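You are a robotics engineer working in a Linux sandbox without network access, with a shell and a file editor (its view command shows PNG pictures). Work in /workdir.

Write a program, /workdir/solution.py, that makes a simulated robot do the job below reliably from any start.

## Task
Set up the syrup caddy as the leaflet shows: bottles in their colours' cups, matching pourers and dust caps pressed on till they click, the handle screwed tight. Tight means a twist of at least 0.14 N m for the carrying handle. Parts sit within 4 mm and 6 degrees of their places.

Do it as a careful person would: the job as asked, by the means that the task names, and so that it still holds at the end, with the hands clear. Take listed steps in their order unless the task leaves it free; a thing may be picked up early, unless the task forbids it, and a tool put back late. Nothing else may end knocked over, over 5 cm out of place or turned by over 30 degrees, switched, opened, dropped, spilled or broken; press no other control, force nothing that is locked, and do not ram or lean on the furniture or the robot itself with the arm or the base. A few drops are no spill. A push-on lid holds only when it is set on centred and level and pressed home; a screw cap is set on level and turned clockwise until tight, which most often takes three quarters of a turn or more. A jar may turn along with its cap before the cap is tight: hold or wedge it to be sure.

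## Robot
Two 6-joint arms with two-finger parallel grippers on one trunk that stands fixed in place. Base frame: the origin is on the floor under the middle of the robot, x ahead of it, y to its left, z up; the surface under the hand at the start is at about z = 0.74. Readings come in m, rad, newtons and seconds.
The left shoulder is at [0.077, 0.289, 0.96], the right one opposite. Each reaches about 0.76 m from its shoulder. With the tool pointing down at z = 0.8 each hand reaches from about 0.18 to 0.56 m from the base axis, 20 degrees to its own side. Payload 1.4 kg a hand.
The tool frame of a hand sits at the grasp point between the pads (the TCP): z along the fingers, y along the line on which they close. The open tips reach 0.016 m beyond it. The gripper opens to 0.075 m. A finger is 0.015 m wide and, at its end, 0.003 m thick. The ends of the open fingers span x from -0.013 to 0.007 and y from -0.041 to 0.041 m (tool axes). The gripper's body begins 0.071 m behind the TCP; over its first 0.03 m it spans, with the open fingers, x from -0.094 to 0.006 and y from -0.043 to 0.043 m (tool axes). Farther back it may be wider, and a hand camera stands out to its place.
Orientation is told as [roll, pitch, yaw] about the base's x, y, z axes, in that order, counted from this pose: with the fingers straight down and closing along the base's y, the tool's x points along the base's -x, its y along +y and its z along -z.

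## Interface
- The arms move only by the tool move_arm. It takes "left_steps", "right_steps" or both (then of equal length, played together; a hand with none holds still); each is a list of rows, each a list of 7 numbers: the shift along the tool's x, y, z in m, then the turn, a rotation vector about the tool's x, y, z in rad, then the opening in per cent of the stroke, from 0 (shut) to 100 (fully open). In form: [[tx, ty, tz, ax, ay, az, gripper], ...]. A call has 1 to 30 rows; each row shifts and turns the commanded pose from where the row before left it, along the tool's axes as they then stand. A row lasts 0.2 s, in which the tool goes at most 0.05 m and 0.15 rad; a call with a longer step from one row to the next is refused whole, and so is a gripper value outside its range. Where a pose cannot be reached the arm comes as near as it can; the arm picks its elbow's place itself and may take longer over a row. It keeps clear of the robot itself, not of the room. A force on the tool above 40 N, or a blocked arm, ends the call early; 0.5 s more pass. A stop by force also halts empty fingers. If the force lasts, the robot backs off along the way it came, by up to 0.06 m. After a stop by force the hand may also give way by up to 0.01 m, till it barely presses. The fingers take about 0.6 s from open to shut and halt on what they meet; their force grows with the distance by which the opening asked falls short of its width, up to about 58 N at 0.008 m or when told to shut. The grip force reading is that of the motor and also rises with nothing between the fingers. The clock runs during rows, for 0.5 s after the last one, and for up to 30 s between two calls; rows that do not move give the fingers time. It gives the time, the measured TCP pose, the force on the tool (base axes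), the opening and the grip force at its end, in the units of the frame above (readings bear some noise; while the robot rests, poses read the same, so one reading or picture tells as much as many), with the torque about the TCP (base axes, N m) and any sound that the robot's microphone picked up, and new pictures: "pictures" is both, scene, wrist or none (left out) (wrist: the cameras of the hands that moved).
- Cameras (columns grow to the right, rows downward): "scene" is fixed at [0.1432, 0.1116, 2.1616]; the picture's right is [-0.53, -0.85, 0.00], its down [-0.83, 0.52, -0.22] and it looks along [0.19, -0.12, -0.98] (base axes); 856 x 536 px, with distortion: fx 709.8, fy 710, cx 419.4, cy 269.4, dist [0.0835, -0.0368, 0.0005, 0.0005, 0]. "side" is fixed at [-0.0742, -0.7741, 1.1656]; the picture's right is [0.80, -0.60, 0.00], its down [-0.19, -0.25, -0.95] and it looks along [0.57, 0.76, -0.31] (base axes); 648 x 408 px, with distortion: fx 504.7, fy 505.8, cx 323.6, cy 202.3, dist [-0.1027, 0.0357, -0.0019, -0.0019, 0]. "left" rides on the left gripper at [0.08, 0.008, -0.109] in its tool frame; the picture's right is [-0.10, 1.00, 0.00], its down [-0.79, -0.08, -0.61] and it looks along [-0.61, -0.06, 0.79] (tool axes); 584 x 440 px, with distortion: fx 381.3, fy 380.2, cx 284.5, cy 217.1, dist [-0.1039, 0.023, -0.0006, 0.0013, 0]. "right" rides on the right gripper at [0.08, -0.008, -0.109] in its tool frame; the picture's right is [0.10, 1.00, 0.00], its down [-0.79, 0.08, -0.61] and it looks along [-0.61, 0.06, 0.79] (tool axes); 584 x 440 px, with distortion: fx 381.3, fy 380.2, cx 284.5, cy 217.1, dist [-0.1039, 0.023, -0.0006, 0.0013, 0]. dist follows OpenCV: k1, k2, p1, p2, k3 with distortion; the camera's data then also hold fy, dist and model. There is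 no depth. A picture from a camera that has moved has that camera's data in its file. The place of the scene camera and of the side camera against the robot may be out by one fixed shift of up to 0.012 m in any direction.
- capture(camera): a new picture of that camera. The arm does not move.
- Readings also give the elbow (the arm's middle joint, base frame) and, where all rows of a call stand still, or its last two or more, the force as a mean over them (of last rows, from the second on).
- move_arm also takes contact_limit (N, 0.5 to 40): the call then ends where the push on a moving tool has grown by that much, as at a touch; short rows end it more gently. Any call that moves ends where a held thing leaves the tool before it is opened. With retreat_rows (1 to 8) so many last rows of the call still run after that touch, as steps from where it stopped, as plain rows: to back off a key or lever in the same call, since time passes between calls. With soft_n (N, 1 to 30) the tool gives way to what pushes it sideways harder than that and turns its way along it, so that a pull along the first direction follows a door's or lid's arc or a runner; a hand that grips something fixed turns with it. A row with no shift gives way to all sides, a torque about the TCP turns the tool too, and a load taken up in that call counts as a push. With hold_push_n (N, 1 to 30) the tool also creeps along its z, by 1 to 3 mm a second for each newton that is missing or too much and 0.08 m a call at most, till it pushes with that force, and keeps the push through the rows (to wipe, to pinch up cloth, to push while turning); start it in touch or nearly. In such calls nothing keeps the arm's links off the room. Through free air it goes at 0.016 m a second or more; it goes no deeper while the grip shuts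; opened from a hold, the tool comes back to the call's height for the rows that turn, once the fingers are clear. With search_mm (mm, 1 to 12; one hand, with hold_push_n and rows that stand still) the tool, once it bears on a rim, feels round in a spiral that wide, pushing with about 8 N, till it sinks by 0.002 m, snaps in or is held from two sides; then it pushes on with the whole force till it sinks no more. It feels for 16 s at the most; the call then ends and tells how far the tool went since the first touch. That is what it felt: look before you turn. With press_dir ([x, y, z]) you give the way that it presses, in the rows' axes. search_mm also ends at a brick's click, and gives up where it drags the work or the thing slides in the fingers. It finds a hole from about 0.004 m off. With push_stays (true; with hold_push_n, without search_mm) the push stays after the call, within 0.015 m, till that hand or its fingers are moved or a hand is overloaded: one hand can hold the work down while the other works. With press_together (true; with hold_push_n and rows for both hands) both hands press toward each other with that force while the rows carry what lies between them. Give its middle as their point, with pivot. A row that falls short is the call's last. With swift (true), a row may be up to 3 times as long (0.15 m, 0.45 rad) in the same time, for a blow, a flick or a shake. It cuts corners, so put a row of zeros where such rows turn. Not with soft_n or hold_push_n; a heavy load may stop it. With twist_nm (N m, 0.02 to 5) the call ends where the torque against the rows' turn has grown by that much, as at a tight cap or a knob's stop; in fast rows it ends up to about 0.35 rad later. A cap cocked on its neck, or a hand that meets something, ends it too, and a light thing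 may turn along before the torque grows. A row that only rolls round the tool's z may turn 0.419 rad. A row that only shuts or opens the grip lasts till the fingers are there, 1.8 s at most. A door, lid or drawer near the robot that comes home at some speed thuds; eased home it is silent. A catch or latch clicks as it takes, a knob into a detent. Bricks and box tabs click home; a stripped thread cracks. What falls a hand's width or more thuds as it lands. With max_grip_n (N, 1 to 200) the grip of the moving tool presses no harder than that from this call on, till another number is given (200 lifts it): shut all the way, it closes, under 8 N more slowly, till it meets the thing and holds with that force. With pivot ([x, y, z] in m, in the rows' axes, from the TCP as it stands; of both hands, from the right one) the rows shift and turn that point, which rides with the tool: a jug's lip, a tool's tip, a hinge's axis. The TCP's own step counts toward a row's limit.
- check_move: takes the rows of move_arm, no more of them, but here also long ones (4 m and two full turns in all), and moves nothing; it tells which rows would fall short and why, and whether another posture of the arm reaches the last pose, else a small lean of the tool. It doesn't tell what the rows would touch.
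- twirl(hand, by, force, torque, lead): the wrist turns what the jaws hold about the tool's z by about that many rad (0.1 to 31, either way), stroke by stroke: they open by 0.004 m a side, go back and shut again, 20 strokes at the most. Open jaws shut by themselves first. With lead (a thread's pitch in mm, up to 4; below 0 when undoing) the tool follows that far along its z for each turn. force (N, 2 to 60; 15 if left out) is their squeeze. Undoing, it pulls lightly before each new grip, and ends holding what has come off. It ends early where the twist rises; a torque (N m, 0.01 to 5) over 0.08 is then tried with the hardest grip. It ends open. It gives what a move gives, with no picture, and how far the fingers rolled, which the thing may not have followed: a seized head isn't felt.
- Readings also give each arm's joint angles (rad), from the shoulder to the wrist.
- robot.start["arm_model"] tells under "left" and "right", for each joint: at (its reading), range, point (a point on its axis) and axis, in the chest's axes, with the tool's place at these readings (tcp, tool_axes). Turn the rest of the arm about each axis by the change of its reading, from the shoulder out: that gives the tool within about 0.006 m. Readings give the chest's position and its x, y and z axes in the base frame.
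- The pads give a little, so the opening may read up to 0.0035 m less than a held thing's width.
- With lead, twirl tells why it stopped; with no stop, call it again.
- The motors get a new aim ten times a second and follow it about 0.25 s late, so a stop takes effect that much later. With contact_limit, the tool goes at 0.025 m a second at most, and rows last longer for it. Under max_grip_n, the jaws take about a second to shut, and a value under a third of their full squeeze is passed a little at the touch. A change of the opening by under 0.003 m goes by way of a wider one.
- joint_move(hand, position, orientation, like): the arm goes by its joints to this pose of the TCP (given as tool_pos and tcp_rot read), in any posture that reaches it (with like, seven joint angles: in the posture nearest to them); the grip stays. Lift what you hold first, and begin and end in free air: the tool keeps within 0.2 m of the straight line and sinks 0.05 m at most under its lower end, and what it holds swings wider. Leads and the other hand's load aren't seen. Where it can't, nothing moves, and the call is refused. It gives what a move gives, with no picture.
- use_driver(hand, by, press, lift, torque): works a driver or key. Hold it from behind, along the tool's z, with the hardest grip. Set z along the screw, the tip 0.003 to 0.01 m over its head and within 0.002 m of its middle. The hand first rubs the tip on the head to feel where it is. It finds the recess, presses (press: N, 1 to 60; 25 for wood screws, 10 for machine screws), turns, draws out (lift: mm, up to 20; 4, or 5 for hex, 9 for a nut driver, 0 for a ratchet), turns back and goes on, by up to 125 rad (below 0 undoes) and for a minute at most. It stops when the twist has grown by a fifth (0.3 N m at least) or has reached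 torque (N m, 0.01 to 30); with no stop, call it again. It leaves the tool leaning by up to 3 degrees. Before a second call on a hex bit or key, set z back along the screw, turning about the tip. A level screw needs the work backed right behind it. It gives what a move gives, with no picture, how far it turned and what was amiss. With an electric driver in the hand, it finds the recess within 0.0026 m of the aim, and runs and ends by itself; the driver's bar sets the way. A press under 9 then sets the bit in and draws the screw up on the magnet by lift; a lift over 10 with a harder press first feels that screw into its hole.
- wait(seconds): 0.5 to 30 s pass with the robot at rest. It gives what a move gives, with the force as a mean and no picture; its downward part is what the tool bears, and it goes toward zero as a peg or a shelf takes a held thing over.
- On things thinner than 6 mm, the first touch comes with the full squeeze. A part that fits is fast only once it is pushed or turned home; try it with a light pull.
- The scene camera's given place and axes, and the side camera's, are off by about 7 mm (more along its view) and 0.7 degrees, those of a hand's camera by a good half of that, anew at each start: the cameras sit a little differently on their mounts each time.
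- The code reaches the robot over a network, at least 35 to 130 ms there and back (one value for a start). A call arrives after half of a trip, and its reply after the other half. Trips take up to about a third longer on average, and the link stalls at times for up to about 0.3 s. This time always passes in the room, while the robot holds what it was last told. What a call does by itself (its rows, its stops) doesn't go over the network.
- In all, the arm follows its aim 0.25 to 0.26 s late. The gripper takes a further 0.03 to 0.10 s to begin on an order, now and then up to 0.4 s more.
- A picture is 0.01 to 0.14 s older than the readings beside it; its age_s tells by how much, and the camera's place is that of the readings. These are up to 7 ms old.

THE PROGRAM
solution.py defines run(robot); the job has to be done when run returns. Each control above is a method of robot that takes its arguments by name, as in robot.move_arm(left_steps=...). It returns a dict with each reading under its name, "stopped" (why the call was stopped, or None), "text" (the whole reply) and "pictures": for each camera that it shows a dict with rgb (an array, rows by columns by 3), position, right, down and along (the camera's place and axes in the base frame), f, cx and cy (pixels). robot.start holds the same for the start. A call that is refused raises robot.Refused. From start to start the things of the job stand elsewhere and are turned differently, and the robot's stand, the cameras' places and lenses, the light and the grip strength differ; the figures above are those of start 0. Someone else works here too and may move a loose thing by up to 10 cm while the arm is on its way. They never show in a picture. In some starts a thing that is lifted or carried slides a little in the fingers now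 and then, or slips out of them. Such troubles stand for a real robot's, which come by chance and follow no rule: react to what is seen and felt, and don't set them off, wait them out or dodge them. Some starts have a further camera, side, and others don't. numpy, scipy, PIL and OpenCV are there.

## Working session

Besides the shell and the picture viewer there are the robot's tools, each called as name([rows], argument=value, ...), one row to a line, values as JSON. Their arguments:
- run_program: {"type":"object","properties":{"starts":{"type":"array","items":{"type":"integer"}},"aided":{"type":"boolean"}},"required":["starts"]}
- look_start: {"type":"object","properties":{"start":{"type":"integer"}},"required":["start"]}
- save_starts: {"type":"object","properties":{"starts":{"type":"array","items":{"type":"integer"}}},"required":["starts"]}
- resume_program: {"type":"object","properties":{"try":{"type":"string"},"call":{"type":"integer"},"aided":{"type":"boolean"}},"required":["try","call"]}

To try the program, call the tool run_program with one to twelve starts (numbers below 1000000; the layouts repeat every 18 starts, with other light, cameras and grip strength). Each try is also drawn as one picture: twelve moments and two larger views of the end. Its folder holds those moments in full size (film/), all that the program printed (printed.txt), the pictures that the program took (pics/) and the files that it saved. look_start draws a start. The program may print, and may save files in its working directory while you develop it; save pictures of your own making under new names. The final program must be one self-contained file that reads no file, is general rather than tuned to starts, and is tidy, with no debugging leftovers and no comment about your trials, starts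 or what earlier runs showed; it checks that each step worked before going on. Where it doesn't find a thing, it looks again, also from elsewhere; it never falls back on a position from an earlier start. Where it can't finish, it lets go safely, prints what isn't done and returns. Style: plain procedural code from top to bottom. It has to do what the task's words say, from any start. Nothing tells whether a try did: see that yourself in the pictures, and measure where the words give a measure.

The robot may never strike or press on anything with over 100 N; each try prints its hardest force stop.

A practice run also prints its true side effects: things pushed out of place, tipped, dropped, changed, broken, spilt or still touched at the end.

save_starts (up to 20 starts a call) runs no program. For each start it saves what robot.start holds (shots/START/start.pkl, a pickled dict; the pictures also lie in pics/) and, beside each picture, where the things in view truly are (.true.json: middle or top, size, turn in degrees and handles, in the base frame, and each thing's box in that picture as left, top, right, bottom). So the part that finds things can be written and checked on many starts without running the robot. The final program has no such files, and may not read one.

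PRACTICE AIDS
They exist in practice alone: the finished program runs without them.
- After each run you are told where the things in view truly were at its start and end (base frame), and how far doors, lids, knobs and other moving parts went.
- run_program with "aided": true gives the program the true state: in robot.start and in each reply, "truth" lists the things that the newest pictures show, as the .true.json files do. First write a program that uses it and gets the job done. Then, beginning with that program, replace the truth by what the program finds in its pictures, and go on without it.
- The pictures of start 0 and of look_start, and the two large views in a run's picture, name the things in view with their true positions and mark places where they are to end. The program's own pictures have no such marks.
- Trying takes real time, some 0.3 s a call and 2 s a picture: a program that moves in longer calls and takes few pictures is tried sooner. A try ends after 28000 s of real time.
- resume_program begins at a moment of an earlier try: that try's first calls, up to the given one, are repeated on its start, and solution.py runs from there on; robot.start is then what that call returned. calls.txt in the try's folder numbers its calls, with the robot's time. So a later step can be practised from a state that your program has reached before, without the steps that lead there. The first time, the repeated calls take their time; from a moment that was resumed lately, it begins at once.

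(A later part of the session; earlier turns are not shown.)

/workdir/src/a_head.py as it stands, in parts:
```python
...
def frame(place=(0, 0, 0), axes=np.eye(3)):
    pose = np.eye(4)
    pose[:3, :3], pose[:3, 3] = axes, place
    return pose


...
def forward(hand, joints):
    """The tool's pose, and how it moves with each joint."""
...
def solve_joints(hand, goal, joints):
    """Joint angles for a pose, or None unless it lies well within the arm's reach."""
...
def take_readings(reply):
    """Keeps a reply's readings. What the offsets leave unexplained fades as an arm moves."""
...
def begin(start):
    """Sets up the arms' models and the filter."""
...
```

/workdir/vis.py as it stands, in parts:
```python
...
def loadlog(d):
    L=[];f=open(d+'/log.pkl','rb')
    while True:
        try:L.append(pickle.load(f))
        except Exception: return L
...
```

```bash
cd /workdir && cat tools.py dev.py kin.py vis.py mont.py t_survey.py
```

```text
import pickle,time,sys,glob,copy,os
exec(''.join(open(f).read() for f in sorted(glob.glob('/workdir/src/[a-y]_*.py'))))
from kin import truth
from vis import loadlog
from mont import mont
np.set_printoptions(suppress=True,linewidth=220)
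def tname(n): return {'caddy':'syrup caddy base'}.get(n,n.replace('bottle','syrup bottle').replace('cap','dust cap'))
def overlay(v,k=2,flip=True,mask=True):
    im=cv2.resize(np.clip(v['rgb'][...,::-1],0,255).astype(np.uint8),None,fx=k,fy=k,interpolation=cv2.INTER_CUBIC)
    e=outlines(v)
    if len(e['owner']):
      m,f=find_edges(v,e,2.5)
      for u,ok in zip(e['pixel'],f&(abs(m)<1.5)): cv2.circle(im,(int((u[0]+.5)*k*16-8),int((u[1]+.5)*k*16-8)),14,(255,255,0) if ok else (255,0,255),-1,cv2.LINE_AA,4)
    if mask:
      c,_=cv2.findContours(cv2.resize(open_sight(v),None,fx=k,fy=k,interpolation=0).astype(np.uint8),cv2.RETR_LIST,cv2.CHAIN_APPROX_NONE);cv2.drawContours(im,c,-1,(0,140,255),1)
    return im[::-1,::-1].copy() if flip and v['camera']!='scene camera' else im
def side_view(v,name,r,h0,h1,k=6,prof=True):
    T=pose_of(name);d=T[:3,3]-place_of(v['camera']);s=unit(np.cross(d,T[:3,2]))
    x,h=np.meshgrid(np.arange(-r,r,1/k),np.arange(h1,h0,-1/k));im=np.clip(cv2.remap(v['rgb'],*project(v,T[:3,3]+x[...,None]*MM*s+h[...,None]*MM*T[:3,2]).astype(np.float32).transpose(2,0,1),cv2.INTER_CUBIC)[...,::-1],0,255).astype(np.uint8).copy()
    for hh in range(int(np.ceil(h0/10)*10),h1,10): cv2.line(im,(0,int((h1-hh)*k)),(12,int((h1-hh)*k)),(0,0,255));cv2.putText(im,str(hh),(13,int((h1-hh)*k)+4),0,.4,(0,0,255))
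    if prof:
      for p in SHAPES[NODE[name]['kind']]:
        cv2.polylines(im,[np.array([[(r+a)*k,(h1-b)*k] for a,b,_ in p]).astype(np.int32)],False,(255,0,255))
    return im
def init_truth(i):
    T=truth(i);b=T['syrup caddy base']
    add_node('caddy',None,frame(b['centre'][:2]+[TABLE],turn(UP*(b['yaw']-90)*DEG)),spread_of(.3,0,0,.3),'caddy')
    for cup,c in zip(circle(CUP_CIRCLE,5),COLOURS): add_node(c+' cup','caddy',frame(cup+22*MM*UP),spread_of(),'cup',c)
    for c in COLOURS:
        if c+' syrup bottle' in T: add_node(c+' bottle',None,frame(T[c+' syrup bottle']['centre'][:2]+[TABLE]),spread_of(.3),'bottle',c)
    o={'pourer':'yellow blue red purple green'.split(),'cap':'blue green purple yellow red'.split()}
    P=np.array([T[f'{c} pourer']['centre'] for c in o['pourer']]);d=P[4]-P[0];R=turn(UP*np.arctan2(d[1],d[0]));p=P.mean(0)-R@rack_slot('pourer',2);p[2]=TABLE
    add_node('rack',None,frame(p,R),spread_of(.2,0,0,.15),'rack')
    for k in o:
        for j,c in enumerate(o[k]): add_node(f'{c} {k}','rack',frame(rack_slot(k,j)),spread_of(.1),k,c)
    add_node("sleeve", "rack", frame(rack_slot("sleeve", 5.08)), spread_of(1), "sleeve");add_node("handle", "sleeve", np.eye(4), spread_of(0.5, 0.5, 1), "handle")
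def shape_index():
    ix={};n=0
    for k,ps in SHAPES.items():
        for j,p in enumerate(ps): ix[k,j]=n;n+=2*len(p)
    return ix,n+1
def shape_rows(v,sup,reach=3,campri=(1e-3,4e-3)):
    ix,N=shape_index();e=outlines(v)
    if not len(e['owner']): return np.zeros((N,N)),np.zeros(N)
    m,f=find_edges(v,e,reach);names=[n for n in set(e['owner']) if sup.get(n,0)>.3 or n in('handle','sleeve')]
    A=np.zeros((len(m),N+6+2*len(names)));w=f/(1+(m/.7)**2)*np.isin(e['owner'],names)
    A[:,N:N+6]=e['rate']@adjoint(pose_of(v['camera']))*np.repeat(campri,3)
    for q,n in enumerate(names):
        I=np.flatnonzero(e['owner']==n);T=pose_of(n);X=carry(inverse(T),e['point'][I]);g=e['rate'][I,:3]@T[:3,:3];k=NODE[n]['kind']
        rh=np.c_[np.hypot(X[:,0],X[:,1]),X[:,2]]/MM;gr=np.c_[(g[:,:2]*unit(X[:,:2])).sum(1),g[:,2]]*MM;got=np.zeros(len(I),bool)
        if k=='cup': A[I,N-1]=g[:,:2]@unit(NODE[n]['pose'][:2,3])*MM
        elif k!='caddy': A[I,N+6+2*q:N+8+2*q]=g[:,:2]*.2*MM
        for j,p in enumerate(SHAPES[k]):
            C=np.array([a[:2] for a in p],float)
            for s in range(len(C)-1):
                d=C[s+1]-C[s];t=np.clip((rh-C[s])@d/(d@d),0,1);on=(np.linalg.norm(C[s]+t[:,None]*d-rh,axis=1)<1e-3)&~got;got|=on;o=ix[k,j]+2*s
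                A[I[on],o:o+2]=gr[on]*(1-t[on,None]);A[I[on],o+2:o+4]=gr[on]*t[on,None]
    H=A.T@(A*w[:,None]);b=A.T@(w*m);K=np.linalg.inv(H[N:,N:]+np.eye(len(H)-N))
    return H[:N,:N]-H[:N,N:]@K@H[N:,:N],b[:N]-H[:N,N:]@K@b[N:]
def shape_update(H,b,sig=.3,skip=()):
    global CUP_CIRCLE
    ix,N=shape_index();P=np.ones(N)/sig**2;P[-1]=1e8;d=np.linalg.solve(H+np.diag(P),b)
    for (k,j),o in ix.items():
        if k not in skip: SHAPES[k][j]=[(round(float(r+d[o+2*i]*(r>0)),2),round(float(h+d[o+2*i+1]),2),p) for i,(r,h,p) in enumerate(SHAPES[k][j])]
    P[-1]=1;print('cup circle',np.linalg.solve(H+np.diag(P),b)[-1])
def show_shapes():
    for k,ps in SHAPES.items():
        for p in ps: print(k,[a[:2] for a in p])
def colour_stats(v,sup,CS):
    e=outlines(v)
    if not len(e['owner']): return
    hsv=sample(v['hsv'],(e['pixel']-3*e['normal'])[None])[0]
    for n in set(e['owner']):
        I=(e['owner']==n)&e['coloured']
        if sup.get(n,0)>.3 and I.any(): CS.setdefault((str(e['paint'][I][0]),NODE[n]['kind']),[]).append(hsv[I])
def show_colours(CS):
    for k in sorted(CS):
        a=np.vstack(CS[k]);a[:,0]=(a[:,0]+40)%360-40;print(k,len(a),'h',np.percentile(a[:,0],[3,15,50,85,97]).round(0),'s',np.percentile(a[:,1],[3,15,50,85,97]).round(2),'v',np.percentile(a[:,2],[3,50,97]).round())
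import numpy as np, pickle, time, os
from scipy.spatial.transform import Rotation as Rot
R0=np.diag([-1.,1,-1])
def rv(v): return Rot.from_rotvec(v).as_matrix()
def lg(R): return Rot.from_matrix(R).as_rotvec()
def ori(yaw,lean): return rv([0,0,np.radians(yaw)])@rv([0,-np.radians(lean),0])@R0
class Log:
    def __init__(s,robot):
        s.r=robot;s.start=robot.start;s.Refused=robot.Refused;s.f=open('log.pkl','wb');s.note={};s.n=0
        s.dump('start',{},robot.start);s.last=robot.start
    def dump(s,name,kw,out):
        o=dict(out); o.pop('arm_model',None) if name!='start' else None
        pickle.dump(dict(n=s.n,name=name,kw=kw,out=o,note=dict(s.note),t=time.time()),s.f);s.f.flush();s.n+=1
    def __getattr__(s,name):
        fn=getattr(s.r,name)
        def g(**kw):
            out=fn(**kw);s.dump(name,kw,out)
            if 'left_tool_pos' in out: s.last=out
            return out
        return g
def pose(r,h): return np.array(r[h+'_tool_pos']),Rot.from_euler('xyz',r[h+'_tcp_rot']).as_matrix()@R0
class Arms:
    def __init__(s,robot):
        s.r=robot;s.cmd={h:pose(robot.start,h) for h in('left','right')};s.g={'left':100,'right':100}
    def go(s,h,p=None,R=None,g=None,step=.03,turn=.12,hold=1,**kw):
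        p0,Ra=s.cmd[h];p=p0 if p is None else np.array(p,float);R=Ra if R is None else R
        if g is not None: s.g[h]=g
        w=lg(Ra.T@R);n=int(max(1,np.ceil(np.linalg.norm(p-p0)/step),np.ceil(np.linalg.norm(w)/turn)))
        rows=[];Rc=Ra
        for i in range(n):
            rows.append([float(x) for x in np.r_[Rc.T@(p-p0)/n,w/n,s.g[h]]]);Rc=Rc@rv(w/n)
        rows+=[[0,0,0,0,0,0,s.g[h]]]*hold
        s.cmd[h]=(p,R);s.r.note={'hand':h,'cmd':(p,R)}
        while len(rows)>30:
            s.r.move_arm(**{h+'_steps':rows[:30]});rows=rows[30:]
        out=s.r.move_arm(**{h+'_steps':rows},**kw)
        pm,Rm=pose(out,h)
        print(s.r.n-1,h[0],'t%.1f'%out['time_s'],'cmd',p.round(4),'err mm',((pm-p)*1e3).round(1),'deg',np.degrees(lg(Rm@R.T)).round(2),'F',out[h+'_ft_force'],'T',out[h+'_torque'],'op',out[h+'_opening'],out[h+'_gripper_force'],out['stopped'] or '')
        return out
import numpy as np,pickle,json,glob
from scipy.spatial.transform import Rotation as Rot
from scipy.optimize import least_squares
R0=np.diag([-1.,1,-1])
def rv(v): return Rot.from_rotvec(v).as_matrix()
def fk(m,q,full=False):
    R=np.eye(3);t=np.zeros(3);P=[];A=[]
    for i in range(7):
        a=np.array(m['axis'][i]);p=np.array(m['point'][i])
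        P.append(R@p+t+[0,0,.96]);A.append(R@a)
        if i==2: continue
        Ri=rv(a/np.linalg.norm(a)*(q[i]-m['at'][i])); t=t+R@(p-Ri@p); R=R@Ri
    pos=R@np.array(m['tcp'])+t+[0,0,.96]; Rt=R@np.array(m['tool_axes']).T
    return (pos,Rt,np.array(P),np.array(A)) if full else (pos,Rt)
def ik(m,p,R,q0=None):
    q=np.array(m['at'] if q0 is None else q0,float);lo,hi=np.array(m['range']).T
    for it in range(80):
        pp,RR,P,A=fk(m,q,True)
        e=np.r_[p-pp,0.3*Rot.from_matrix(R@RR.T).as_rotvec()]
        if np.linalg.norm(e)<1e-4: break
        J=np.vstack([np.cross(A,pp-P).T,0.3*A.T])
        d=np.linalg.solve(J.T@J+1e-4*np.eye(7),J.T@e)
        q=np.clip(q+d*min(1,0.4/abs(d).max()),lo,hi)
    return q,np.linalg.norm(e)
def ori(yaw,lean): return rv([0,0,yaw])@rv([0,-lean,0])@R0
def truth(i):
    T={}
    for f in glob.glob(f'/workdir/shots/{i}/pics/*.true.json'):
        for t in json.load(open(f))['things']: T[t['name']]=t
    return T
if __name__=='__main__':
    s=pickle.load(open('shots/0/start.pkl','rb'));M=s['arm_model']
    m=M['right']
    for z in (.78,.84,.89,.94,.98,1.05,1.18):
        out=[]
        for lean in (0,15,25,35,45,55,65,75,90):
            best=None
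            for r in np.arange(.4,.85,.005):
                q,e=ik(m,np.array([.06+r,-.3,z]),ori(0,np.radians(lean)),[0,.8,0,2,1,1.57,0])
                if e<1e-3 and q[3]<2.75: best=r
            out.append('%d:%.3f'%(lean,best or 0))
        print(z,out)
    for i in range(18):
        T=truth(i);b=np.array(T['syrup caddy base']['centre'][:2])
        L=np.array([.06,.3]);Rr=np.array([.06,-.3])
        print(i,'caddy dL %.3f dR %.3f'%(np.linalg.norm(b-L),np.linalg.norm(b-Rr)),'bottles',np.round(sorted(np.linalg.norm(np.array(t['centre'][:2])-L) for n,t in T.items() if 'bottle' in n),2))
    for r in (.5,.55,.6,.65,.7):
        print(r,ik(m,np.array([.06+r,-.3,.89]),ori(0,np.radians(45)),[0,.8,0,2,1,1.57,0]))
import numpy as np, cv2, pickle
from scipy.spatial.transform import Rotation as Rot
from scipy.ndimage import gaussian_filter1d
UP=np.array([0,0,1.])
def rv(v): return Rot.from_rotvec(v).as_matrix()
def lg(R): return Rot.from_matrix(R).as_rotvec()
def unit(v): return v/np.linalg.norm(v,axis=-1,keepdims=True)
def loadlog(d):
    L=[];f=open(d+'/log.pkl','rb')
    while True:
        try:L.append(pickle.load(f))
        except Exception: return L
HUES={'red':358,'yellow':46,'green':124,'blue':218,'purple':275}
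def prepare(pic):
    rgb=pic['rgb'].astype(np.float32)
    s=rgb[::4,::4].reshape(-1,3);m=s.max(1);ok=(m>np.percentile(m,50))&(m<250)&(s.min(1)>.65*m)
    w=np.median(s[ok]/s[ok].mean(1,keepdims=True),0) if ok.sum()>50 else np.ones(3)
    rgb=(rgb/w).astype(np.float32)
    R=np.array([pic['right'],pic['down'],pic['along']]).T;u,_,vt=np.linalg.svd(R)
    return dict(rgb=rgb,hsv=cv2.cvtColor(cv2.GaussianBlur(rgb,(0,0),.7),cv2.COLOR_RGB2HSV),R=u@vt,p=np.array(pic['position']),f=np.array([pic['f'],pic.get('fy',pic['f'])]),c=np.array([pic['cx'],pic['cy']]),dist=np.array(pic.get('dist',np.zeros(5)),float),maps={})
def cmap(v,col):
    if col not in v['maps']:
        h,s,b=cv2.split(v['hsv'])
        if col=='wood':
            d=abs((h-29+180)%360-180);m=np.clip((14-d)/5,0,1)*np.clip((s-.2)/.2,0,1)
        else:
            d=abs((h-HUES[col]+180)%360-180)
            wd={'red':22,'yellow':10,'green':55,'blue':30,'purple':35}[col];s0={'red':.3,'yellow':.45}.get(col,.15)
            if col=='yellow': d=np.where(h>46,d/3,d)
            m=np.clip((wd-d)/(wd*.5),0,1)*np.clip((s-s0)/.2,0,1)
        v['maps'][col]=(m*np.clip((b*s-4)/8,0,1)).astype(np.float32)
    return v['maps'][col]
def project(v,X):
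    c=(np.asarray(X)-v['p'])@v['R'];z=np.maximum(c[...,2],1e-3);x=c[...,0]/z;y=c[...,1]/z
    k1,k2,p1,p2,k3=v['dist'];r=np.minimum(x*x+y*y,1.5);k=1+r*(k1+r*(k2+r*k3))
    return np.stack([x*k+2*p1*x*y+p2*(r+2*x*x),y*k+p1*(r+2*y*y)+2*p2*x*y],-1)*v['f']+v['c']
def ray(v,uv):
    K=np.array([[v['f'][0],0,v['c'][0]],[0,v['f'][1],v['c'][1]],[0,0,1]])
    n=cv2.undistortPoints(np.asarray(uv,float).reshape(-1,1,2),K,v['dist']).reshape(-1,2)
    return unit(np.c_[n,np.ones(len(n))]@v['R'].T)
def sample(img,uv): 
    uv=uv.astype(np.float32);return cv2.remap(img,uv[...,0],uv[...,1],cv2.INTER_LINEAR,borderMode=cv2.BORDER_REPLICATE)
def find_edges(v,uv,n,col,reach):
    """n points outward of the coloured region"""
    s=np.arange(-reach-4,reach+4.1,.5);P=uv[:,None]+n[:,None]*s[None,:,None]
    g=np.linalg.norm(gaussian_filter1d(sample(v['rgb'],P),1.2,axis=1,order=1),axis=2)*2
    if col:
        step=-gaussian_filter1d(sample(cmap(v,col),P),3,axis=1,order=1)*7.5
        k=np.argmax(step*np.exp(-.5*(s/reach)**2)*(abs(s)<=reach),1);q=step[np.arange(len(k)),k];ok=q>.35
        g=g*np.exp(-.5*((s-s[k][:,None])/2.)**4)
    else:
        k=np.argmax(g*np.exp(-.5*(s/reach)**2)*(abs(s)<=reach),1);ok=g[np.arange(len(k)),k]>6
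        g=g*np.exp(-.5*((s-s[k][:,None])/2.)**4)
    k=np.clip(np.argmax(g,1),1,len(s)-2);i=np.arange(len(k));a,b,c=g[i,k-1],g[i,k],g[i,k+1]
    return s[k]+.25*(a-c)/np.minimum(a-2*b+c,-1e-6),ok
def hidden(p,X,solids,eps=3e-4):
    """solids: (origin,axis,r_out,r_in,h0,h1)"""
    out=np.zeros(len(X),bool)
    for o,a,ro,ri,h0,h1 in solids:
        e=p-o;D=X-p;ez=e@a;Dz=D@a;Dz=np.where(abs(Dz)<1e-9,1e-9,Dz);e=e-ez*a;D=D-Dz[:,None]*a
        ta=(h0+eps-ez)/Dz;tb=(h1-eps-ez)/Dz;t0=np.maximum(np.minimum(ta,tb),0);t1=np.minimum(np.maximum(ta,tb),1)
        tm=np.clip(-(D@e)/np.maximum((D*D).sum(1),1e-12),t0,t1);rr=lambda t:np.linalg.norm(e+t[:,None]*D,axis=1)
        out|=(t1>t0)&(rr(tm)<ro-eps)&(np.maximum(rr(t0),rr(t1))>ri+eps*(ri>0))
    return out
def draw(v,uv,col=(255,0,255),im=None,k=2):
    if im is None: im=cv2.resize(np.clip(v['rgb'][...,::-1],0,255).astype(np.uint8),None,fx=k,fy=k,interpolation=cv2.INTER_CUBIC)
    for u in uv:
        if abs(u).max()<3000: cv2.circle(im,(int((u[0]+.5)*k*16-8),int((u[1]+.5)*k*16-8)),16,col,-1,cv2.LINE_AA,4)
    return im
import sys,cv2,numpy as np,os
def mont(ims,cols,out='v/a.png',scale=1,labels=None):
    h=max(i.shape[0] for i in ims);w=max(i.shape[1] for i in ims);L=[]
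    for k,i in enumerate(ims):
        c=np.zeros((h,w,3),np.uint8);c[:i.shape[0],:i.shape[1]]=i
        if scale!=1:c=cv2.resize(c,None,fx=scale,fy=scale,interpolation=cv2.INTER_CUBIC if scale>1 else cv2.INTER_AREA)
        if labels: cv2.putText(c,str(labels[k]),(4,16),0,.5,(255,0,255),1)
        L.append(c)
    while len(L)%cols:L.append(L[0]*0)
    cv2.imwrite(out,np.vstack([np.hstack(L[k:k+cols]) for k in range(0,len(L),cols)]))
if __name__=='__main__':
    fs=sys.argv[3:]
    ims=[cv2.imread(f) for f in fs]
    ims=[i[::-1,::-1] if ('left' in f or 'right' in f) else i for i,f in zip(ims,fs)]
    mont(ims,int(sys.argv[1]),scale=float(sys.argv[2]),labels=[os.path.basename(f)[:-4] for f in fs])
import pickle,time,sys
exec(open('src/a_head.py').read()+open('src/b_vision.py').read())
from kin import truth
from vis import draw
from mont import mont
np.set_printoptions(suppress=True,linewidth=220)
_fp=find_pattern;SC=[]
def find_pattern(*a):
    r=_fp(*a);SC.append(round(float(r[1]),2));return r
rel=[]
for i in range(18):
    s=pickle.load(open(f'shots/{i}/start.pkl','rb'));T=truth(i);t=time.time();SC.clear()
    begin(s);tips=[match_fingertips(make_view(h,s['pictures'][h]),h) for h in HANDS]
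    v=make_view('scene',s['pictures']['scene'])
    if not find_caddy(v): print(i,'no caddy',SC);continue
    p=find_rack(v);ok=stock_rack(v,p) if p is not None else None
    for c in COLOURS: find_bottle(v,c)
    t1=time.time();sup=match(v);t2=time.time()
    def err(n):
        tn={'caddy':'syrup caddy base'}.get(n,n.replace('bottle','syrup bottle').replace('cap','dust cap'))
        return int(np.linalg.norm(place_of(n)[:2]-T[tn]['centre'][:2])*1e3) if n in NODE and tn in T else -1
    print(i,tips,SC,ok,err('caddy'),[[err(f'{c} {k}') for c in COLOURS] for k in('bottle','pourer','cap')],'%.1f %.1f'%(t1-t,t2-t1))
    P=np.array([T[f'{c} pourer']['centre'][:2] for c in 'yellow blue red purple green'.split()]);C=np.array([T[f'{c} dust cap']['centre'][:2] for c in 'blue green purple yellow'.split()])
    ex=unit(P[4]-P[0]);rel.append((np.vstack([P,C])-P.mean(0))@np.array([ex,[-ex[1],ex[0]]]).T)
print((np.mean(rel,0)*1e3).round(1).T,(np.std(rel,0)*1e3).round(1).T)
```

View /workdir/start0/pics/000_scene.png

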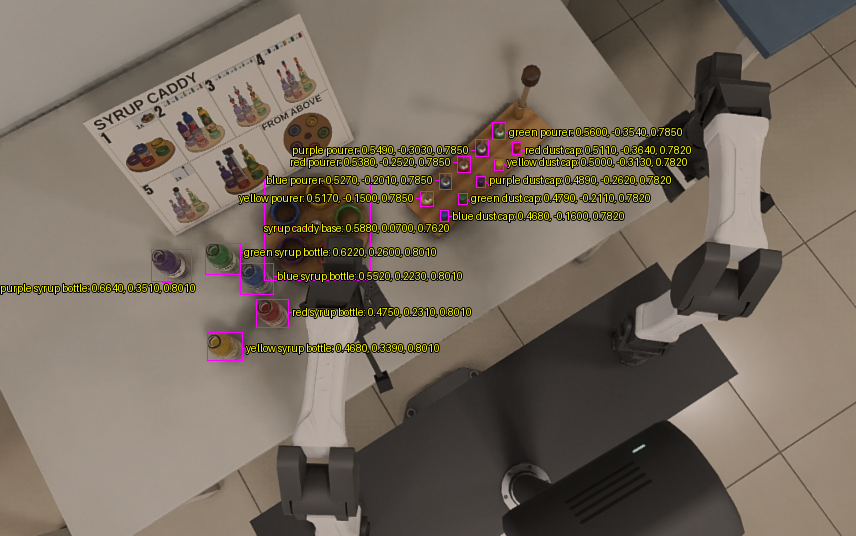

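View /workdir/start0/pics/000_side.png

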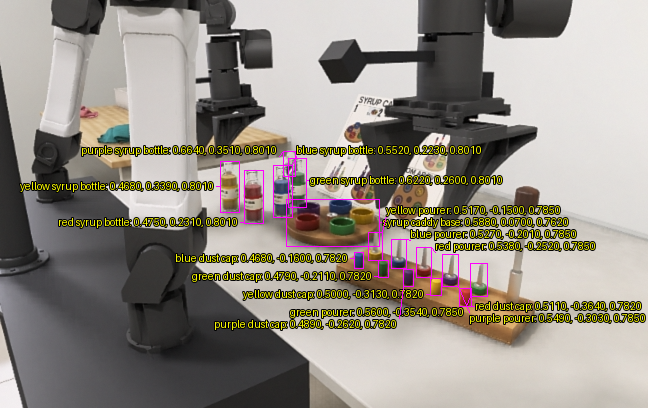

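```bash
cd /workdir && cat exp2.py t1.py t2.py; ls runs/003_start0 runs/003_start0/pics; cat runs/003_start0/calls.txt | head -20; cat shots/0/pics/*scene*.true.json | head -c 3000
```

```text
import sys; sys.path.insert(0,'/workdir')
import kin
def run(robot):
    r=Log(robot);A=Arms(r);M=robot.start['arm_model'];rng=np.random.default_rng(1)
    T={t['name']:t for t in robot.start['truth']};c=np.array(T['syrup caddy base']['centre']);cy=np.radians(T['syrup caddy base']['yaw'])
    park={'left':(.27,.42,1.03),'right':(.25,-.42,1.03)}
    for h in park: A.go(h,park[h],ori(0,20))
    for h,sg in(('left',1),('right',-1)):
        P=[]
        while len(P)<16:
            p=np.array([rng.uniform(.3,.56),c[1]+sg*rng.uniform(-.12,.25),rng.uniform(.83,1.05)]);d=c-p
            if h=='left' and p[2]<.92: continue
            if h=='right' and (p[1]<-.22 or p[2]<.85 or (p[1]>c[1]+.02 and p[2]<.92)): continue
            yaw=np.degrees(np.arctan2(d[1],d[0]))+rng.uniform(-12,12);lean=rng.uniform(5,48)
            R=ori(yaw,lean);cam=p+R@[.08,0,-.109];e=c-cam;el=np.degrees(np.arctan2(-e[2],np.hypot(*e[:2])))-(52.4-lean)
            if not 5<el<20 or abs(yaw)>55 or np.linalg.norm(e)>.42: continue
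            q,er=kin.ik(M[h],p,R)
            if er<1e-3 and q[3]>.6: P.append((p,R))
        for p,R in P:
            A.go(h,(A.cmd[h][0]+p)/2*[1,1,0]+[0,0,max(.93,(A.cmd[h][0][2]+p[2])/2)],hold=0)
            A.go(h,p,R,pictures='wrist')
        A.go(h,(.35,sg*.15,.97),ori(0,20));A.go(h,park[h],ori(0,20))
    h='right';an=cy-np.pi/2;cup=c+.068*np.array([np.cos(an),np.sin(an),0]);cup[2]=.778
    A.go(h,(.38,-.1,.95),ori(20,25))
    A.go(h,cup+[0,0,.06],ori(20,25),pictures='wrist');A.go(h,cup,step=.015,pictures='wrist')
    A.go(h,g=0,max_grip_n=25,pictures='wrist')
    for k in range(6): A.go(h,A.cmd[h][0]+[-.004,-.001,0])
    for k in range(4): A.go(h,A.cmd[h][0]+[-.025,-.005,0],step=.008)
    A.go(h,g=100,pictures='both');A.go(h,A.cmd[h][0]+[0,0,.1])
exec(open('tools.py').read())
L=loadlog('runs/002_start0');s=L[0]['out'];begin(s);init_truth(0)
print([match_fingertips(make_view(h,s['pictures'][h]),h) for h in HANDS]);ims=[];sv=[]
for e in L:
    take_readings(e['out'])
    for h in HANDS:
        if h in e['out']['pictures']:
            v=make_view(h,e['out']['pictures'][h]);t=time.time();sup=match(v)
            print(e['n'],h,'%.2f'%(time.time()-t),(gap(ARM[h]['read'],pose_of(h))*1e3).round(1),' '.join(f"{n[0]}{n.split()[-1][:3]}{int(x*10)}" for n,x in sorted(sup.items())))
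            if e['n'] in(5,62): ims.append(overlay(v,1.5))
            if e['n']==66: sv.append(side_view(v,'red bottle',30,-5,130,5))
            if e['n']==10: sv.append(side_view(v,'blue bottle',30,-5,130,5))
            if e['n']==62: sv+=[side_view(v,'red pourer',18,10,80,9),side_view(v,'purple cap',12,-8,35,14)]
            if e['n']==63: sv+=[side_view(v,'sleeve',20,-10,125,5)]
            if e['n']==64: sv+=[side_view(v,'handle',24,100,235,5)]
mont(ims,2);H=max(i.shape[0] for i in sv);cv2.imwrite('v/b.png',np.hstack([np.pad(i,((0,H-i.shape[0]),(0,2),(0,0))) for i in sv]))
exec(open('tools.py').read())
for it in range(3):
  H=0;b=0;CS={}
  for d,i in(('002',0),('003',3),('003',6),('003',12)):
    L=loadlog(f'runs/{d}_start{i}');s=L[0]['out'];begin(s);init_truth(i)
    [match_fingertips(make_view(h,s['pictures'][h]),h) for h in HANDS]
    for e in L[:71]:
      take_readings(e['out'])
      for h in HANDS:
        if h in e['out']['pictures'] and (d=='002' or e['n']%4<2):
            v=make_view(h,e['out']['pictures'][h]);sup=match(v);a,c=shape_rows(v,sup,4-it*.7);H=H+a;b=b+c;colour_stats(v,sup,CS)
    if i==0: print(NODE['sleeve']['pose'][:3,3])
  shape_update(H,b)
show_shapes();show_colours(CS)
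runs/003_start0:
calls.txt
film
film.png
log.pkl
pics
printed.txt
solution.py

runs/003_start0/pics:
000_left.json
000_left.png
000_right.json
000_right.png
000_scene.json
000_scene.png
000_side.json
000_side.png
005_left.json
005_left.png
007_left.json
007_left.png
010_left.json
010_left.png
012_left.json
012_left.png
015_left.json
015_left.png
017_left.json
017_left.png
020_left.json
020_left.png
022_left.json
022_left.png
025_left.json
025_left.png
027_left.json
027_left.png
030_left.json
030_left.png
032_left.json
032_left.png
034_left.json
034_left.png
037_left.json
037_left.png
039_left.json
039_left.png
042_left.json
042_left.png
047_right.json
047_right.png
050_right.json
050_right.png
052_right.json
052_right.png
055_right.json
055_right.png
057_right.json
057_right.png
060_right.json
060_right.png
062_right.json
062_right.png
064_right.json
064_right.png
067_right.json
067_right.png
069_right.json
069_right.png
072_right.json
072_right.png
074_right.json
074_right.png
077_right.json
077_right.png
079_right.json
079_right.png
082_right.json
082_right.png
084_right.json
084_right.png
090_right.json
090_right.png
091_right.json
091_right.png
092_right.json
092_right.png
105_right.json
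105_right.png
105_scene.json
105_scene.png
1 3.0 s move_arm
2 4.4 s move_arm
3 6.4 s move_arm
4 8.3 s move_arm
5 9.5 s move_arm
6 11.1 s move_arm
7 12.3 s move_arm
8 14.8 s move_arm
9 15.8 s move_arm
10 18.0 s move_arm
11 18.8 s move_arm
12 20.2 s move_arm
13 21.4 s move_arm
14 23.5 s move_arm
15 24.7 s move_arm
16 27.3 s move_arm
17 28.3 s move_arm
18 30.9 s move_arm
19 31.9 s move_arm
20 33.6 s move_arm
{"time_s": 0.0, "things": [{"name": "syrup caddy base", "centre": [0.588, 0.07, 0.762], "size": [0.212, 0.212, 0.044], "yaw": -91.0, "tilt": 0, "foot_top_z": [0.74, 0.784], "box": [264, 179, 370, 280]}, {"name": "red syrup bottle", "centre": [0.475, 0.231, 0.801], "size": [0.044, 0.044, 0.122], "yaw": -84.0, "tilt": 0, "foot_top_z": [0.74, 0.862], "box": [256, 299, 288, 327]}, {"name": "green syrup bottle", "centre": [0.622, 0.26, 0.801], "size": [0.044, 0.044, 0.122], "yaw": -94.0, "tilt": 0, "foot_top_z": [0.74, 0.862], "box": [205, 243, 240, 274]}, {"name": "yellow syrup bottle", "centre": [0.468, 0.339, 0.801], "size": [0.044, 0.044, 0.122], "yaw": -102.0, "tilt": 0, "foot_top_z": [0.74, 0.862], "box": [207, 332, 242, 360]}, {"name": "blue syrup bottle", "centre": [0.552, 0.223, 0.801], "size": [0.044, 0.044, 0.122], "yaw": -91.0, "tilt": 0, "foot_top_z": [0.74, 0.862], "box": [240, 263, 273, 294]}, {"name": "purple syrup bottle", "centre": [0.664, 0.351, 0.801], "size": [0.044, 0.044, 0.122], "yaw": -118.0, "tilt": 0, "foot_top_z": [0.74, 0.862], "box": [151, 249, 191, 281]}, {"name": "red pourer", "centre": [0.538, -0.252, 0.785], "size": [0.026, 0.026, 0.07], "yaw": -78.0, "tilt": 0, "foot_top_z": [0.75, 0.82], "box": [457, 156, 470, 172]}, {"name": "red dust cap", "centre": [0.511, -0.364, 0.782], "size": [0.016, 0.016, 0.025], "yaw": -78.0, "tilt": 0, "foot_top_z":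 [0.77, 0.795], "box": [512, 142, 521, 154]}, {"name": "green pourer", "centre": [0.56, -0.354, 0.785], "size": [0.026, 0.026, 0.07], "yaw": -78.0, "tilt": 0, "foot_top_z": [0.75, 0.82], "box": [492, 122, 505, 139]}, {"name": "green dust cap", "centre": [0.479, -0.211, 0.782], "size": [0.016, 0.016, 0.025], "yaw": -78.0, "tilt": 0, "foot_top_z": [0.77, 0.795], "box": [458, 193, 467, 204]}, {"name": "yellow pourer", "centre": [0.517, -0.15, 0.785], "size": [0.026, 0.026, 0.07], "yaw": -78.0, "tilt": 0, "foot_top_z": [0.75, 0.82], "box": [420, 191, 433, 206]}, {"name": "yellow dust cap", "centre": [0.5, -0.313, 0.782], "size": [0.016, 0.016, 0.025], "yaw": -78.0, "tilt": 0, "foot_top_z": [0.77, 0.795], "box": [494, 159, 503, 170]}, {"name": "blue pourer", "centre": [0.527, -0.201, 0.785], "size": [0.026, 0.026, 0.07], "yaw": -78.0, "tilt": 0, "foot_top_z": [0.75, 0.82], "box": [439, 173, 451, 189]}, {"name": "blue dust cap", "centre": [0.468, -0.16, 0.782], "size": [0.016, 0.016, 0.025], "yaw": -78.0, "tilt": 0, "foot_top_z": [0.77, 0.795], "box": [440, 210, 448, 221]}, {"name": "purple pourer", "centre": [0.549, -0.303, 0.785], "size": [0.026, 0.026, 0.07], "yaw": -78.0, "tilt": 0, "foot_top_z": [0.75, 0.82], "box": [475, 139, 488, 156]}, {"name": "purple dust cap", "centre": [0.489, -0.262, 0.782], "size": [0.016, 0.016, 0.025], "yaw": -78.0, "tilt": 0, "foot_top_z": [0.77, 0.795], "box": [476, 176, 485, 187]}]}
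```

```bash
cd /workdir && cat exp1.py && cat > t3.py <<'E'
exec(open('tools.py').read())
L=loadlog('runs/002_start0');s=L[0]['out'];begin(s)
prev={}
for e in L[1:62]:
    take_readings(e['out']);h=e['note']['hand'];aim=frame(*e['note']['cmd']);A=ARM[h]
    qr=solve_joints(h,A['read'],A['joints']);qa=solve_joints(h,aim,A['joints'])
    if qr is None or qa is None: print(e['n'],'none');continue
    p=prev.get(h,(qa,qr));prev[h]=(qa,qr)
    print(e['n'],h[0],'dcmd',((qa-p[0])*1e3).round(0).astype(int),'dq',((qr-p[1])*1e3).round(1),'err',((qa-qr)*1e3).round(1),(gap(forward(h,A['joints'])[0],A['read'])[:3]*1e3).round(1) if e['n']<8 else '')
E
python3 t3.py
```

```text
def run(robot):
    t0=time.time();print(os.getcwd())
    r=Log(robot);A=Arms(r)
    o=A.go('left');print(o['text']);print(o.keys())
    A.go('left');A.go('left')
    c=np.array([.588,.07,.77])
    for p,yaw,lean in [((.45,.12,.96),-20,25),((.47,.12,.90),-20,25),((.50,.11,.85),-20,25),((.52,.10,.82),-20,25),((.47,.12,.82),-20,5),((.47,.07,.86),0,20),((.47,.02,.86),25,30),((.52,.10,.85),-20,45),((.47,.12,.90),-20,25)]:
        o=A.go('left',p,ori(yaw,lean),pictures='wrist')
    print(o['text']);print(o.get('truth'))
    p0=A.cmd['left'][0]
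    for ax in range(3):
        for d in (2,4,6,8,10,8,6,4,2,0,-2,-4,-6,-3,0):
            A.go('left',p0+np.eye(3)[ax]*d*1e-3,hold=0)
    A.go('left',(.33,.3,1.0),ori(0,20))
    for p,yaw,lean in [((.38,-.27,.95),0,10),((.42,-.27,.87),0,10),((.46,-.26,.83),0,10),((.49,-.26,.83),0,25),((.45,-.38,.87),-10,30),((.45,-.38,.98),-10,50),((.45,-.05,.9),35,30),((.50,-.0,.85),35,35)]:
        o=A.go('right',p,ori(yaw,lean),pictures='wrist')
    A.go('right',g=35,pictures='wrist')
    A.go('right',g=0,pictures='both')
    print('real',time.time()-t0)
1 l dcmd [0 0 0 0 0 0] dq [0. 0. 0. 0. 0. 0.] err [-0.3  1.8 -2.1  1.9 -1.1 -0.3] [ 0.1 -0.6 -0.1]
2 l dcmd [0 0 0 0 0 0] dq [-0.  -0.  -0.4  0.4 -0.   0. ] err [-0.3  1.8 -1.7  1.6 -1.1 -0.3] [ 0.1 -0.6  0. ]
3 l dcmd [0 0 0 0 0 0] dq [0. 0. 0. 0. 0. 0.] err [-0.3  1.8 -1.7  1.6 -1.1 -0.3] [ 0.1 -0.6  0. ]
4 l dcmd [-129   49  -35 -446   44 -482] dq [-128.5   56.6  -41.  -443.1   49.2 -474.6] err [-1.2 -5.4  4.7 -1.2 -6.3 -7.6] [0.3 0.2 0.2]
5 l dcmd [ -20  103   93 -196   -9  -18] dq [ -17.    99.2  105.4 -206.2   -6.   -15.4] err [ -4.6  -1.6  -8.    8.6  -8.9 -10.6] [ 0.2 -0.2  0.4]
6 l dcmd [  -7  175  -69 -105   -3   -6] dq [ -8.1 166.2 -70.  -96.4  -3.4  -7.3] err [-3.4  6.9 -7.5 -0.3 -8.4 -9.5] [-0.2  0.1  0.2]
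7 l dcmd [  2 127 -93 -34   1   2] dq [  2.8 131.5 -98.4 -33.    0.3   0.7] err [-3.7  2.3 -1.9 -1.3 -7.7 -7.9] [-0.3 -0.1 -0.4]
8 l dcmd [  -4  119 -244  474  -22    2] dq [  -6.4  119.  -243.6  468.8  -24.5   -4.8] err [-1.6  2.  -2.1  3.5 -5.4 -1.6] 
9 l dcmd [ 118 -198  193 -212  168  441] dq [ 117.8 -197.   205.6 -219.   158.7  435.3] err [ -1.2   0.7 -15.   10.5   3.8   3.9] 
10 l dcmd [ 153  101 -158  114  293  557] dq [ 154.4   91.6 -158.9  113.4  297.2  557. ] err [ -2.8  10.1 -13.6  10.5  -0.4   3.7] 
11 l dcmd [ -258  -276   668  -928  -414 -1006] dq [-261.2 -262.9  654.5 -915.1 -407.8 -995.1] err [ 0.5 -3.1  0.1 -2.8 -6.4 -7.1] 
12 l dcmd [  -4  -47 -297  693  -23   11] dq [   1.2  -47.7 -287.8  675.3  -20.1    3.7] err [-5.1 -2.3 -9.3 14.7 -9.3 -0. ] 
13 l dcmd [ -2   7 -10   3  -1  -2] dq [ -5.7   1.5 -11.3   3.5  -3.9  -0.8] err [-1.3  3.2 -8.4 14.6 -6.2 -0.9] 
14 l dcmd [ -2   7 -10   3  -1  -2] dq [-1.9  1.9 -6.3  3.4  0.1  0.1] err [ -1.4   8.2 -12.6  14.6  -7.1  -2.8] 
15 l dcmd [ -2   7 -11   4  -1  -2] dq [ -2.8   7.1 -12.7   5.5  -0.8  -1.6] err [ -0.5   8.1 -10.4  12.6  -7.2  -2.9] 
16 l dcmd [ -2   7 -11   4  -1  -2] dq [ -3.3   7.9 -12.3   4.3  -2.6  -1.2] err [ 0.9  7.2 -8.7 11.9 -5.4 -3.4] 
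17 l dcmd [ -2   7 -11   4  -1  -2] dq [ 0.5  6.2 -7.7  1.6  0.2  0.5] err [ -1.4   8.1 -11.8  14.   -6.4  -5.6] 
18 l dcmd [ 2 -7 11 -4  1  2] dq [ 0.6 -1.4  8.1  0.4  1.  -1.1] err [-0.1  2.5 -9.1  9.9 -6.6 -2.8] 
19 l dcmd [ 2 -7 11 -4  1  2] dq [ 1.9 -2.8  2.3  0.6  0.4  0.8] err [-0.1 -1.7 -0.8  5.8 -6.1 -1.9] 
20 l dcmd [ 2 -7 11 -3  1  2] dq [ 0.7 -6.9  9.7  0.2  0.1  0.7] err [ 1.1 -1.7  0.   2.1 -5.4 -0.9] 
21 l dcmd [ 2 -7 10 -3  1  2] dq [ 1.  -8.6 12.6 -1.  -0.6 -0.8] err [ 2.  -0.1 -2.1 -0.4 -4.   1.7] 
22 l dcmd [ 2 -7 10 -3  1  2] dq [ 0.7 -5.3  9.3 -3.   0.3  0.7] err [ 3.2 -1.7 -1.1 -0.7 -3.5  2.7] 
23 l dcmd [ 2 -7 10 -3  1  2] dq [ 4.  -5.8  8.6 -2.8  0.4  0.9] err [ 1.1 -2.9  0.6 -1.3 -3.1  3.6] 
24 l dcmd [ 2 -7 10 -3  1  2] dq [ 2.4 -8.1 15.3 -5.1  0.5  1.3] err [ 0.7 -1.6 -4.4  0.5 -2.7  4.1] 
25 l dcmd [ 2 -7 10 -3  1  2] dq [ 1.6 -9.3  8.5 -1.2  0.4  0.4] err [ 1.2  0.8 -2.8 -1.5 -2.2  5.4] 
26 l dcmd [ -3  10 -15   5  -1  -3] dq [-2.6  1.5 -5.2  0.6 -0.6  0.3] err [  0.8   9.6 -12.8   2.7  -2.8   2.4] 
27 l dcmd [ -3  10 -15   5  -1  -3] dq [ -2.4  14.3 -23.1   1.8   0.1   1.2] err [ 0.3  5.6 -5.2  6.  -4.2 -1.4] 
28 l dcmd [-4 -3  5 -2 -2 -4] dq [-3.1 -2.9  4.8 -3.9  0.2 -1.9] err [-1.1  5.4 -5.3  8.2 -6.3 -3.5] 
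29 l dcmd [-4 -3  5 -2 -2 -4] dq [-3.9  1.6  1.3  2.1 -1.  -3.4] err [-1.5  0.8 -2.1  4.5 -7.2 -4.1] 
30 l dcmd [-4 -3  5 -2 -2 -4] dq [-4.9 -2.   7.3 -1.4 -2.3 -4.3] err [-1.1 -0.2 -4.9  4.4 -6.7 -3.8] 
31 l dcmd [-4 -3  4 -2 -2 -4] dq [-5.8 -4.2  4.7  0.3 -2.5 -5.3] err [ 0.3  1.  -5.2  2.6 -6.1 -2.5] 
32 l dcmd [-4 -3  4 -2 -2 -4] dq [-2.7 -1.6  0.2  0.4 -0.7 -1.6] err [-1.4 -0.4 -1.   0.7 -7.3 -5. ] 
33 l dcmd [ 4  3 -4  2  2  4] dq [ 1.5 -0.4 -0.3  0.6 -0.2 -0.5] err [ 1.6  3.  -5.1  1.6 -5.2 -0.5] 
34 l dcmd [ 4  3 -4  2  2  4] dq [ 3.8  1.3 -3.5  0.2  0.  -0.2] err [ 2.2  4.6 -6.   2.9 -3.3  3.8] 
35 l dcmd [ 4  3 -4  2  2  4] dq [ 6.1  3.5 -3.9 -1.5  1.4  2.7] err [ 0.6  4.1 -6.6  6.1 -2.8  5.1] 
36 l dcmd [ 4  3 -5  2  2  4] dq [ 2.5  3.  -2.4 -0.5  1.   2.2] err [ 2.5  4.2 -8.8  8.2 -2.   6.9] 
37 l dcmd [ 4  3 -5  2  2  4] dq [ 3.7  1.9 -4.9  3.   0.6  3.3] err [ 3.3  5.4 -8.5  6.8 -0.7  7.5] 
38 l dcmd [ 4  3 -5  2  2  4] dq [ 4.6  8.1 -9.7 -1.5 -1.5  4.9] err [ 3.1  0.4 -3.6 10.   2.6  6.5] 
39 l dcmd [ 4  3 -5  2  2  4] dq [ 5.3  0.9 -1.3  0.6  2.3  4.8] err [ 2.2  2.7 -7.  11.1  2.2  5.7] 
40 l dcmd [ 4  3 -5  2  2  4] dq [ 4.5  3.4 -7.5  2.2  2.   4. ] err [ 2.   2.5 -4.4 10.7  1.9  5.7] 
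41 l dcmd [-7 -5  7 -3 -3 -6] dq [-5.4 -0.3  7.6 -0.4 -1.1 -1.1] err [ 1.  -2.  -4.7  8.4  0.3  0.9] 
42 l dcmd [-7 -5  7 -3 -3 -6] dq [-5.6 -4.3  9.3  0.1  0.6 -2.2] err [ 0.  -2.4 -6.9  5.8 -3.1 -2.9] 
43 l dcmd [ 0 -2 -5  7  0  0] dq [-0.8 -2.7 -2.  -0.4 -2.  -0.9] err [  0.8  -1.5 -10.4  13.5  -1.1  -2. ] 
44 l dcmd [ 0 -2 -6  7  0  0] dq [-0.6 -1.9 -4.8  4.7 -0.1 -0.6] err [  1.4  -1.3 -11.2  16.1  -0.9  -1.4] 
45 l dcmd [ 0 -2 -6  7  0  0] dq [ 0.7  0.1 -9.9  9.8  0.3  0.6] err [ 0.7 -3.  -7.  13.6 -1.2 -2. ] 
46 l dcmd [ 0 -2 -6  7  0  0] dq [ 1.5 -4.9 -1.2  6.3  2.6  1.3] err [ -0.7   0.3 -11.5  14.6  -3.8  -3.3] 
47 l dcmd [ 0 -2 -6  7  0  0] dq [ 0.7  0.1 -8.7  8.6 -0.1 -0.2] err [-1.4 -1.4 -8.6 13.4 -3.7 -3.1] 
48 l dcmd [ 0  2  6 -7  0  0] dq [-2.3 -0.1  0.9  1.2 -0.7 -1.1] err [ 0.9  0.4 -3.8  4.9 -3.  -2. ] 
49 l dcmd [ 0  2  6 -7  0  0] dq [-1.3 -3.4 15.5 -7.2 -0.9 -1. ] err [  2.2   5.3 -13.5   4.7  -2.2  -0.9] 
50 l dcmd [ 0  2  6 -7  0  0] dq [ 1.3  1.   0.1 -4.   0.7  1.1] err [ 0.9  6.1 -8.1  1.5 -2.9 -2. ] 
51 l dcmd [ 0  2  6 -7  0  0] dq [ 0.2  0.8  4.6 -7.4  0.2  0.1] err [ 0.7  7.  -7.1  1.6 -3.1 -2.1] 
52 l dcmd [ 0  2  5 -7  0  0] dq [-0.6  2.4  1.8 -4.2 -0.3 -0.6] err [ 1.3  6.4 -3.4 -1.5 -2.8 -1.6] 
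53 l dcmd [ 0  2  5 -7  0  0] dq [ 0.6  1.4  6.  -7.4  0.3  0.6] err [ 0.7  6.8 -4.  -1.3 -3.1 -2.1] 
54 l dcmd [ 0  2  5 -7  0  0] dq [-0.6  3.3  4.1 -7.4 -0.3 -0.6] err [ 1.3  5.4 -2.8 -1.2 -2.9 -1.6] 
55 l dcmd [ 0  2  5 -7  0  0] dq [-0.2  3.1  2.  -5.  -0.1 -0.2] err [ 1.4  4.3  0.5 -3.3 -2.8 -1.4] 
56 l dcmd [ 0 -3 -8 11  0  0] dq [ 0.5 -2.4  4.3 -2.   0.2  0.4] err [  1.    3.8 -11.7   9.5  -3.   -1.8] 
57 l dcmd [ 0 -3 -8 11  0  0] dq [ -0.9   0.6 -13.8   9.2  -0.1  -0.9] err [ 1.8  0.4 -6.1 11.2 -2.9 -1. ] 
58 l dcmd [-418 -636  322  400  -29  -63] dq [-410.  -637.3  322.2  403.1  -21.5  -53.8] err [ -6.4   1.5  -5.9   8.2 -10.6  -9.7] 
59 r dcmd [0 0 0 0 0 0] dq [0. 0. 0. 0. 0. 0.] err [ 1.1 -2.7 -1.2 -1.4  3.5  6. ] 
60 r dcmd [  -9  216   40 -256   -2   -9] dq [ -11.4  222.5   32.8 -255.3   -0.2   -1.3] err [ 3.  -9.2  6.2 -2.3  2.1 -2. ] 
61 r dcmd [  16  202 -143  -59    3   16] dq [  15.3  194.6 -137.6  -56.8    3.2    7.2] err [ 4.  -2.   0.6 -4.1  1.7  6.8] 
```

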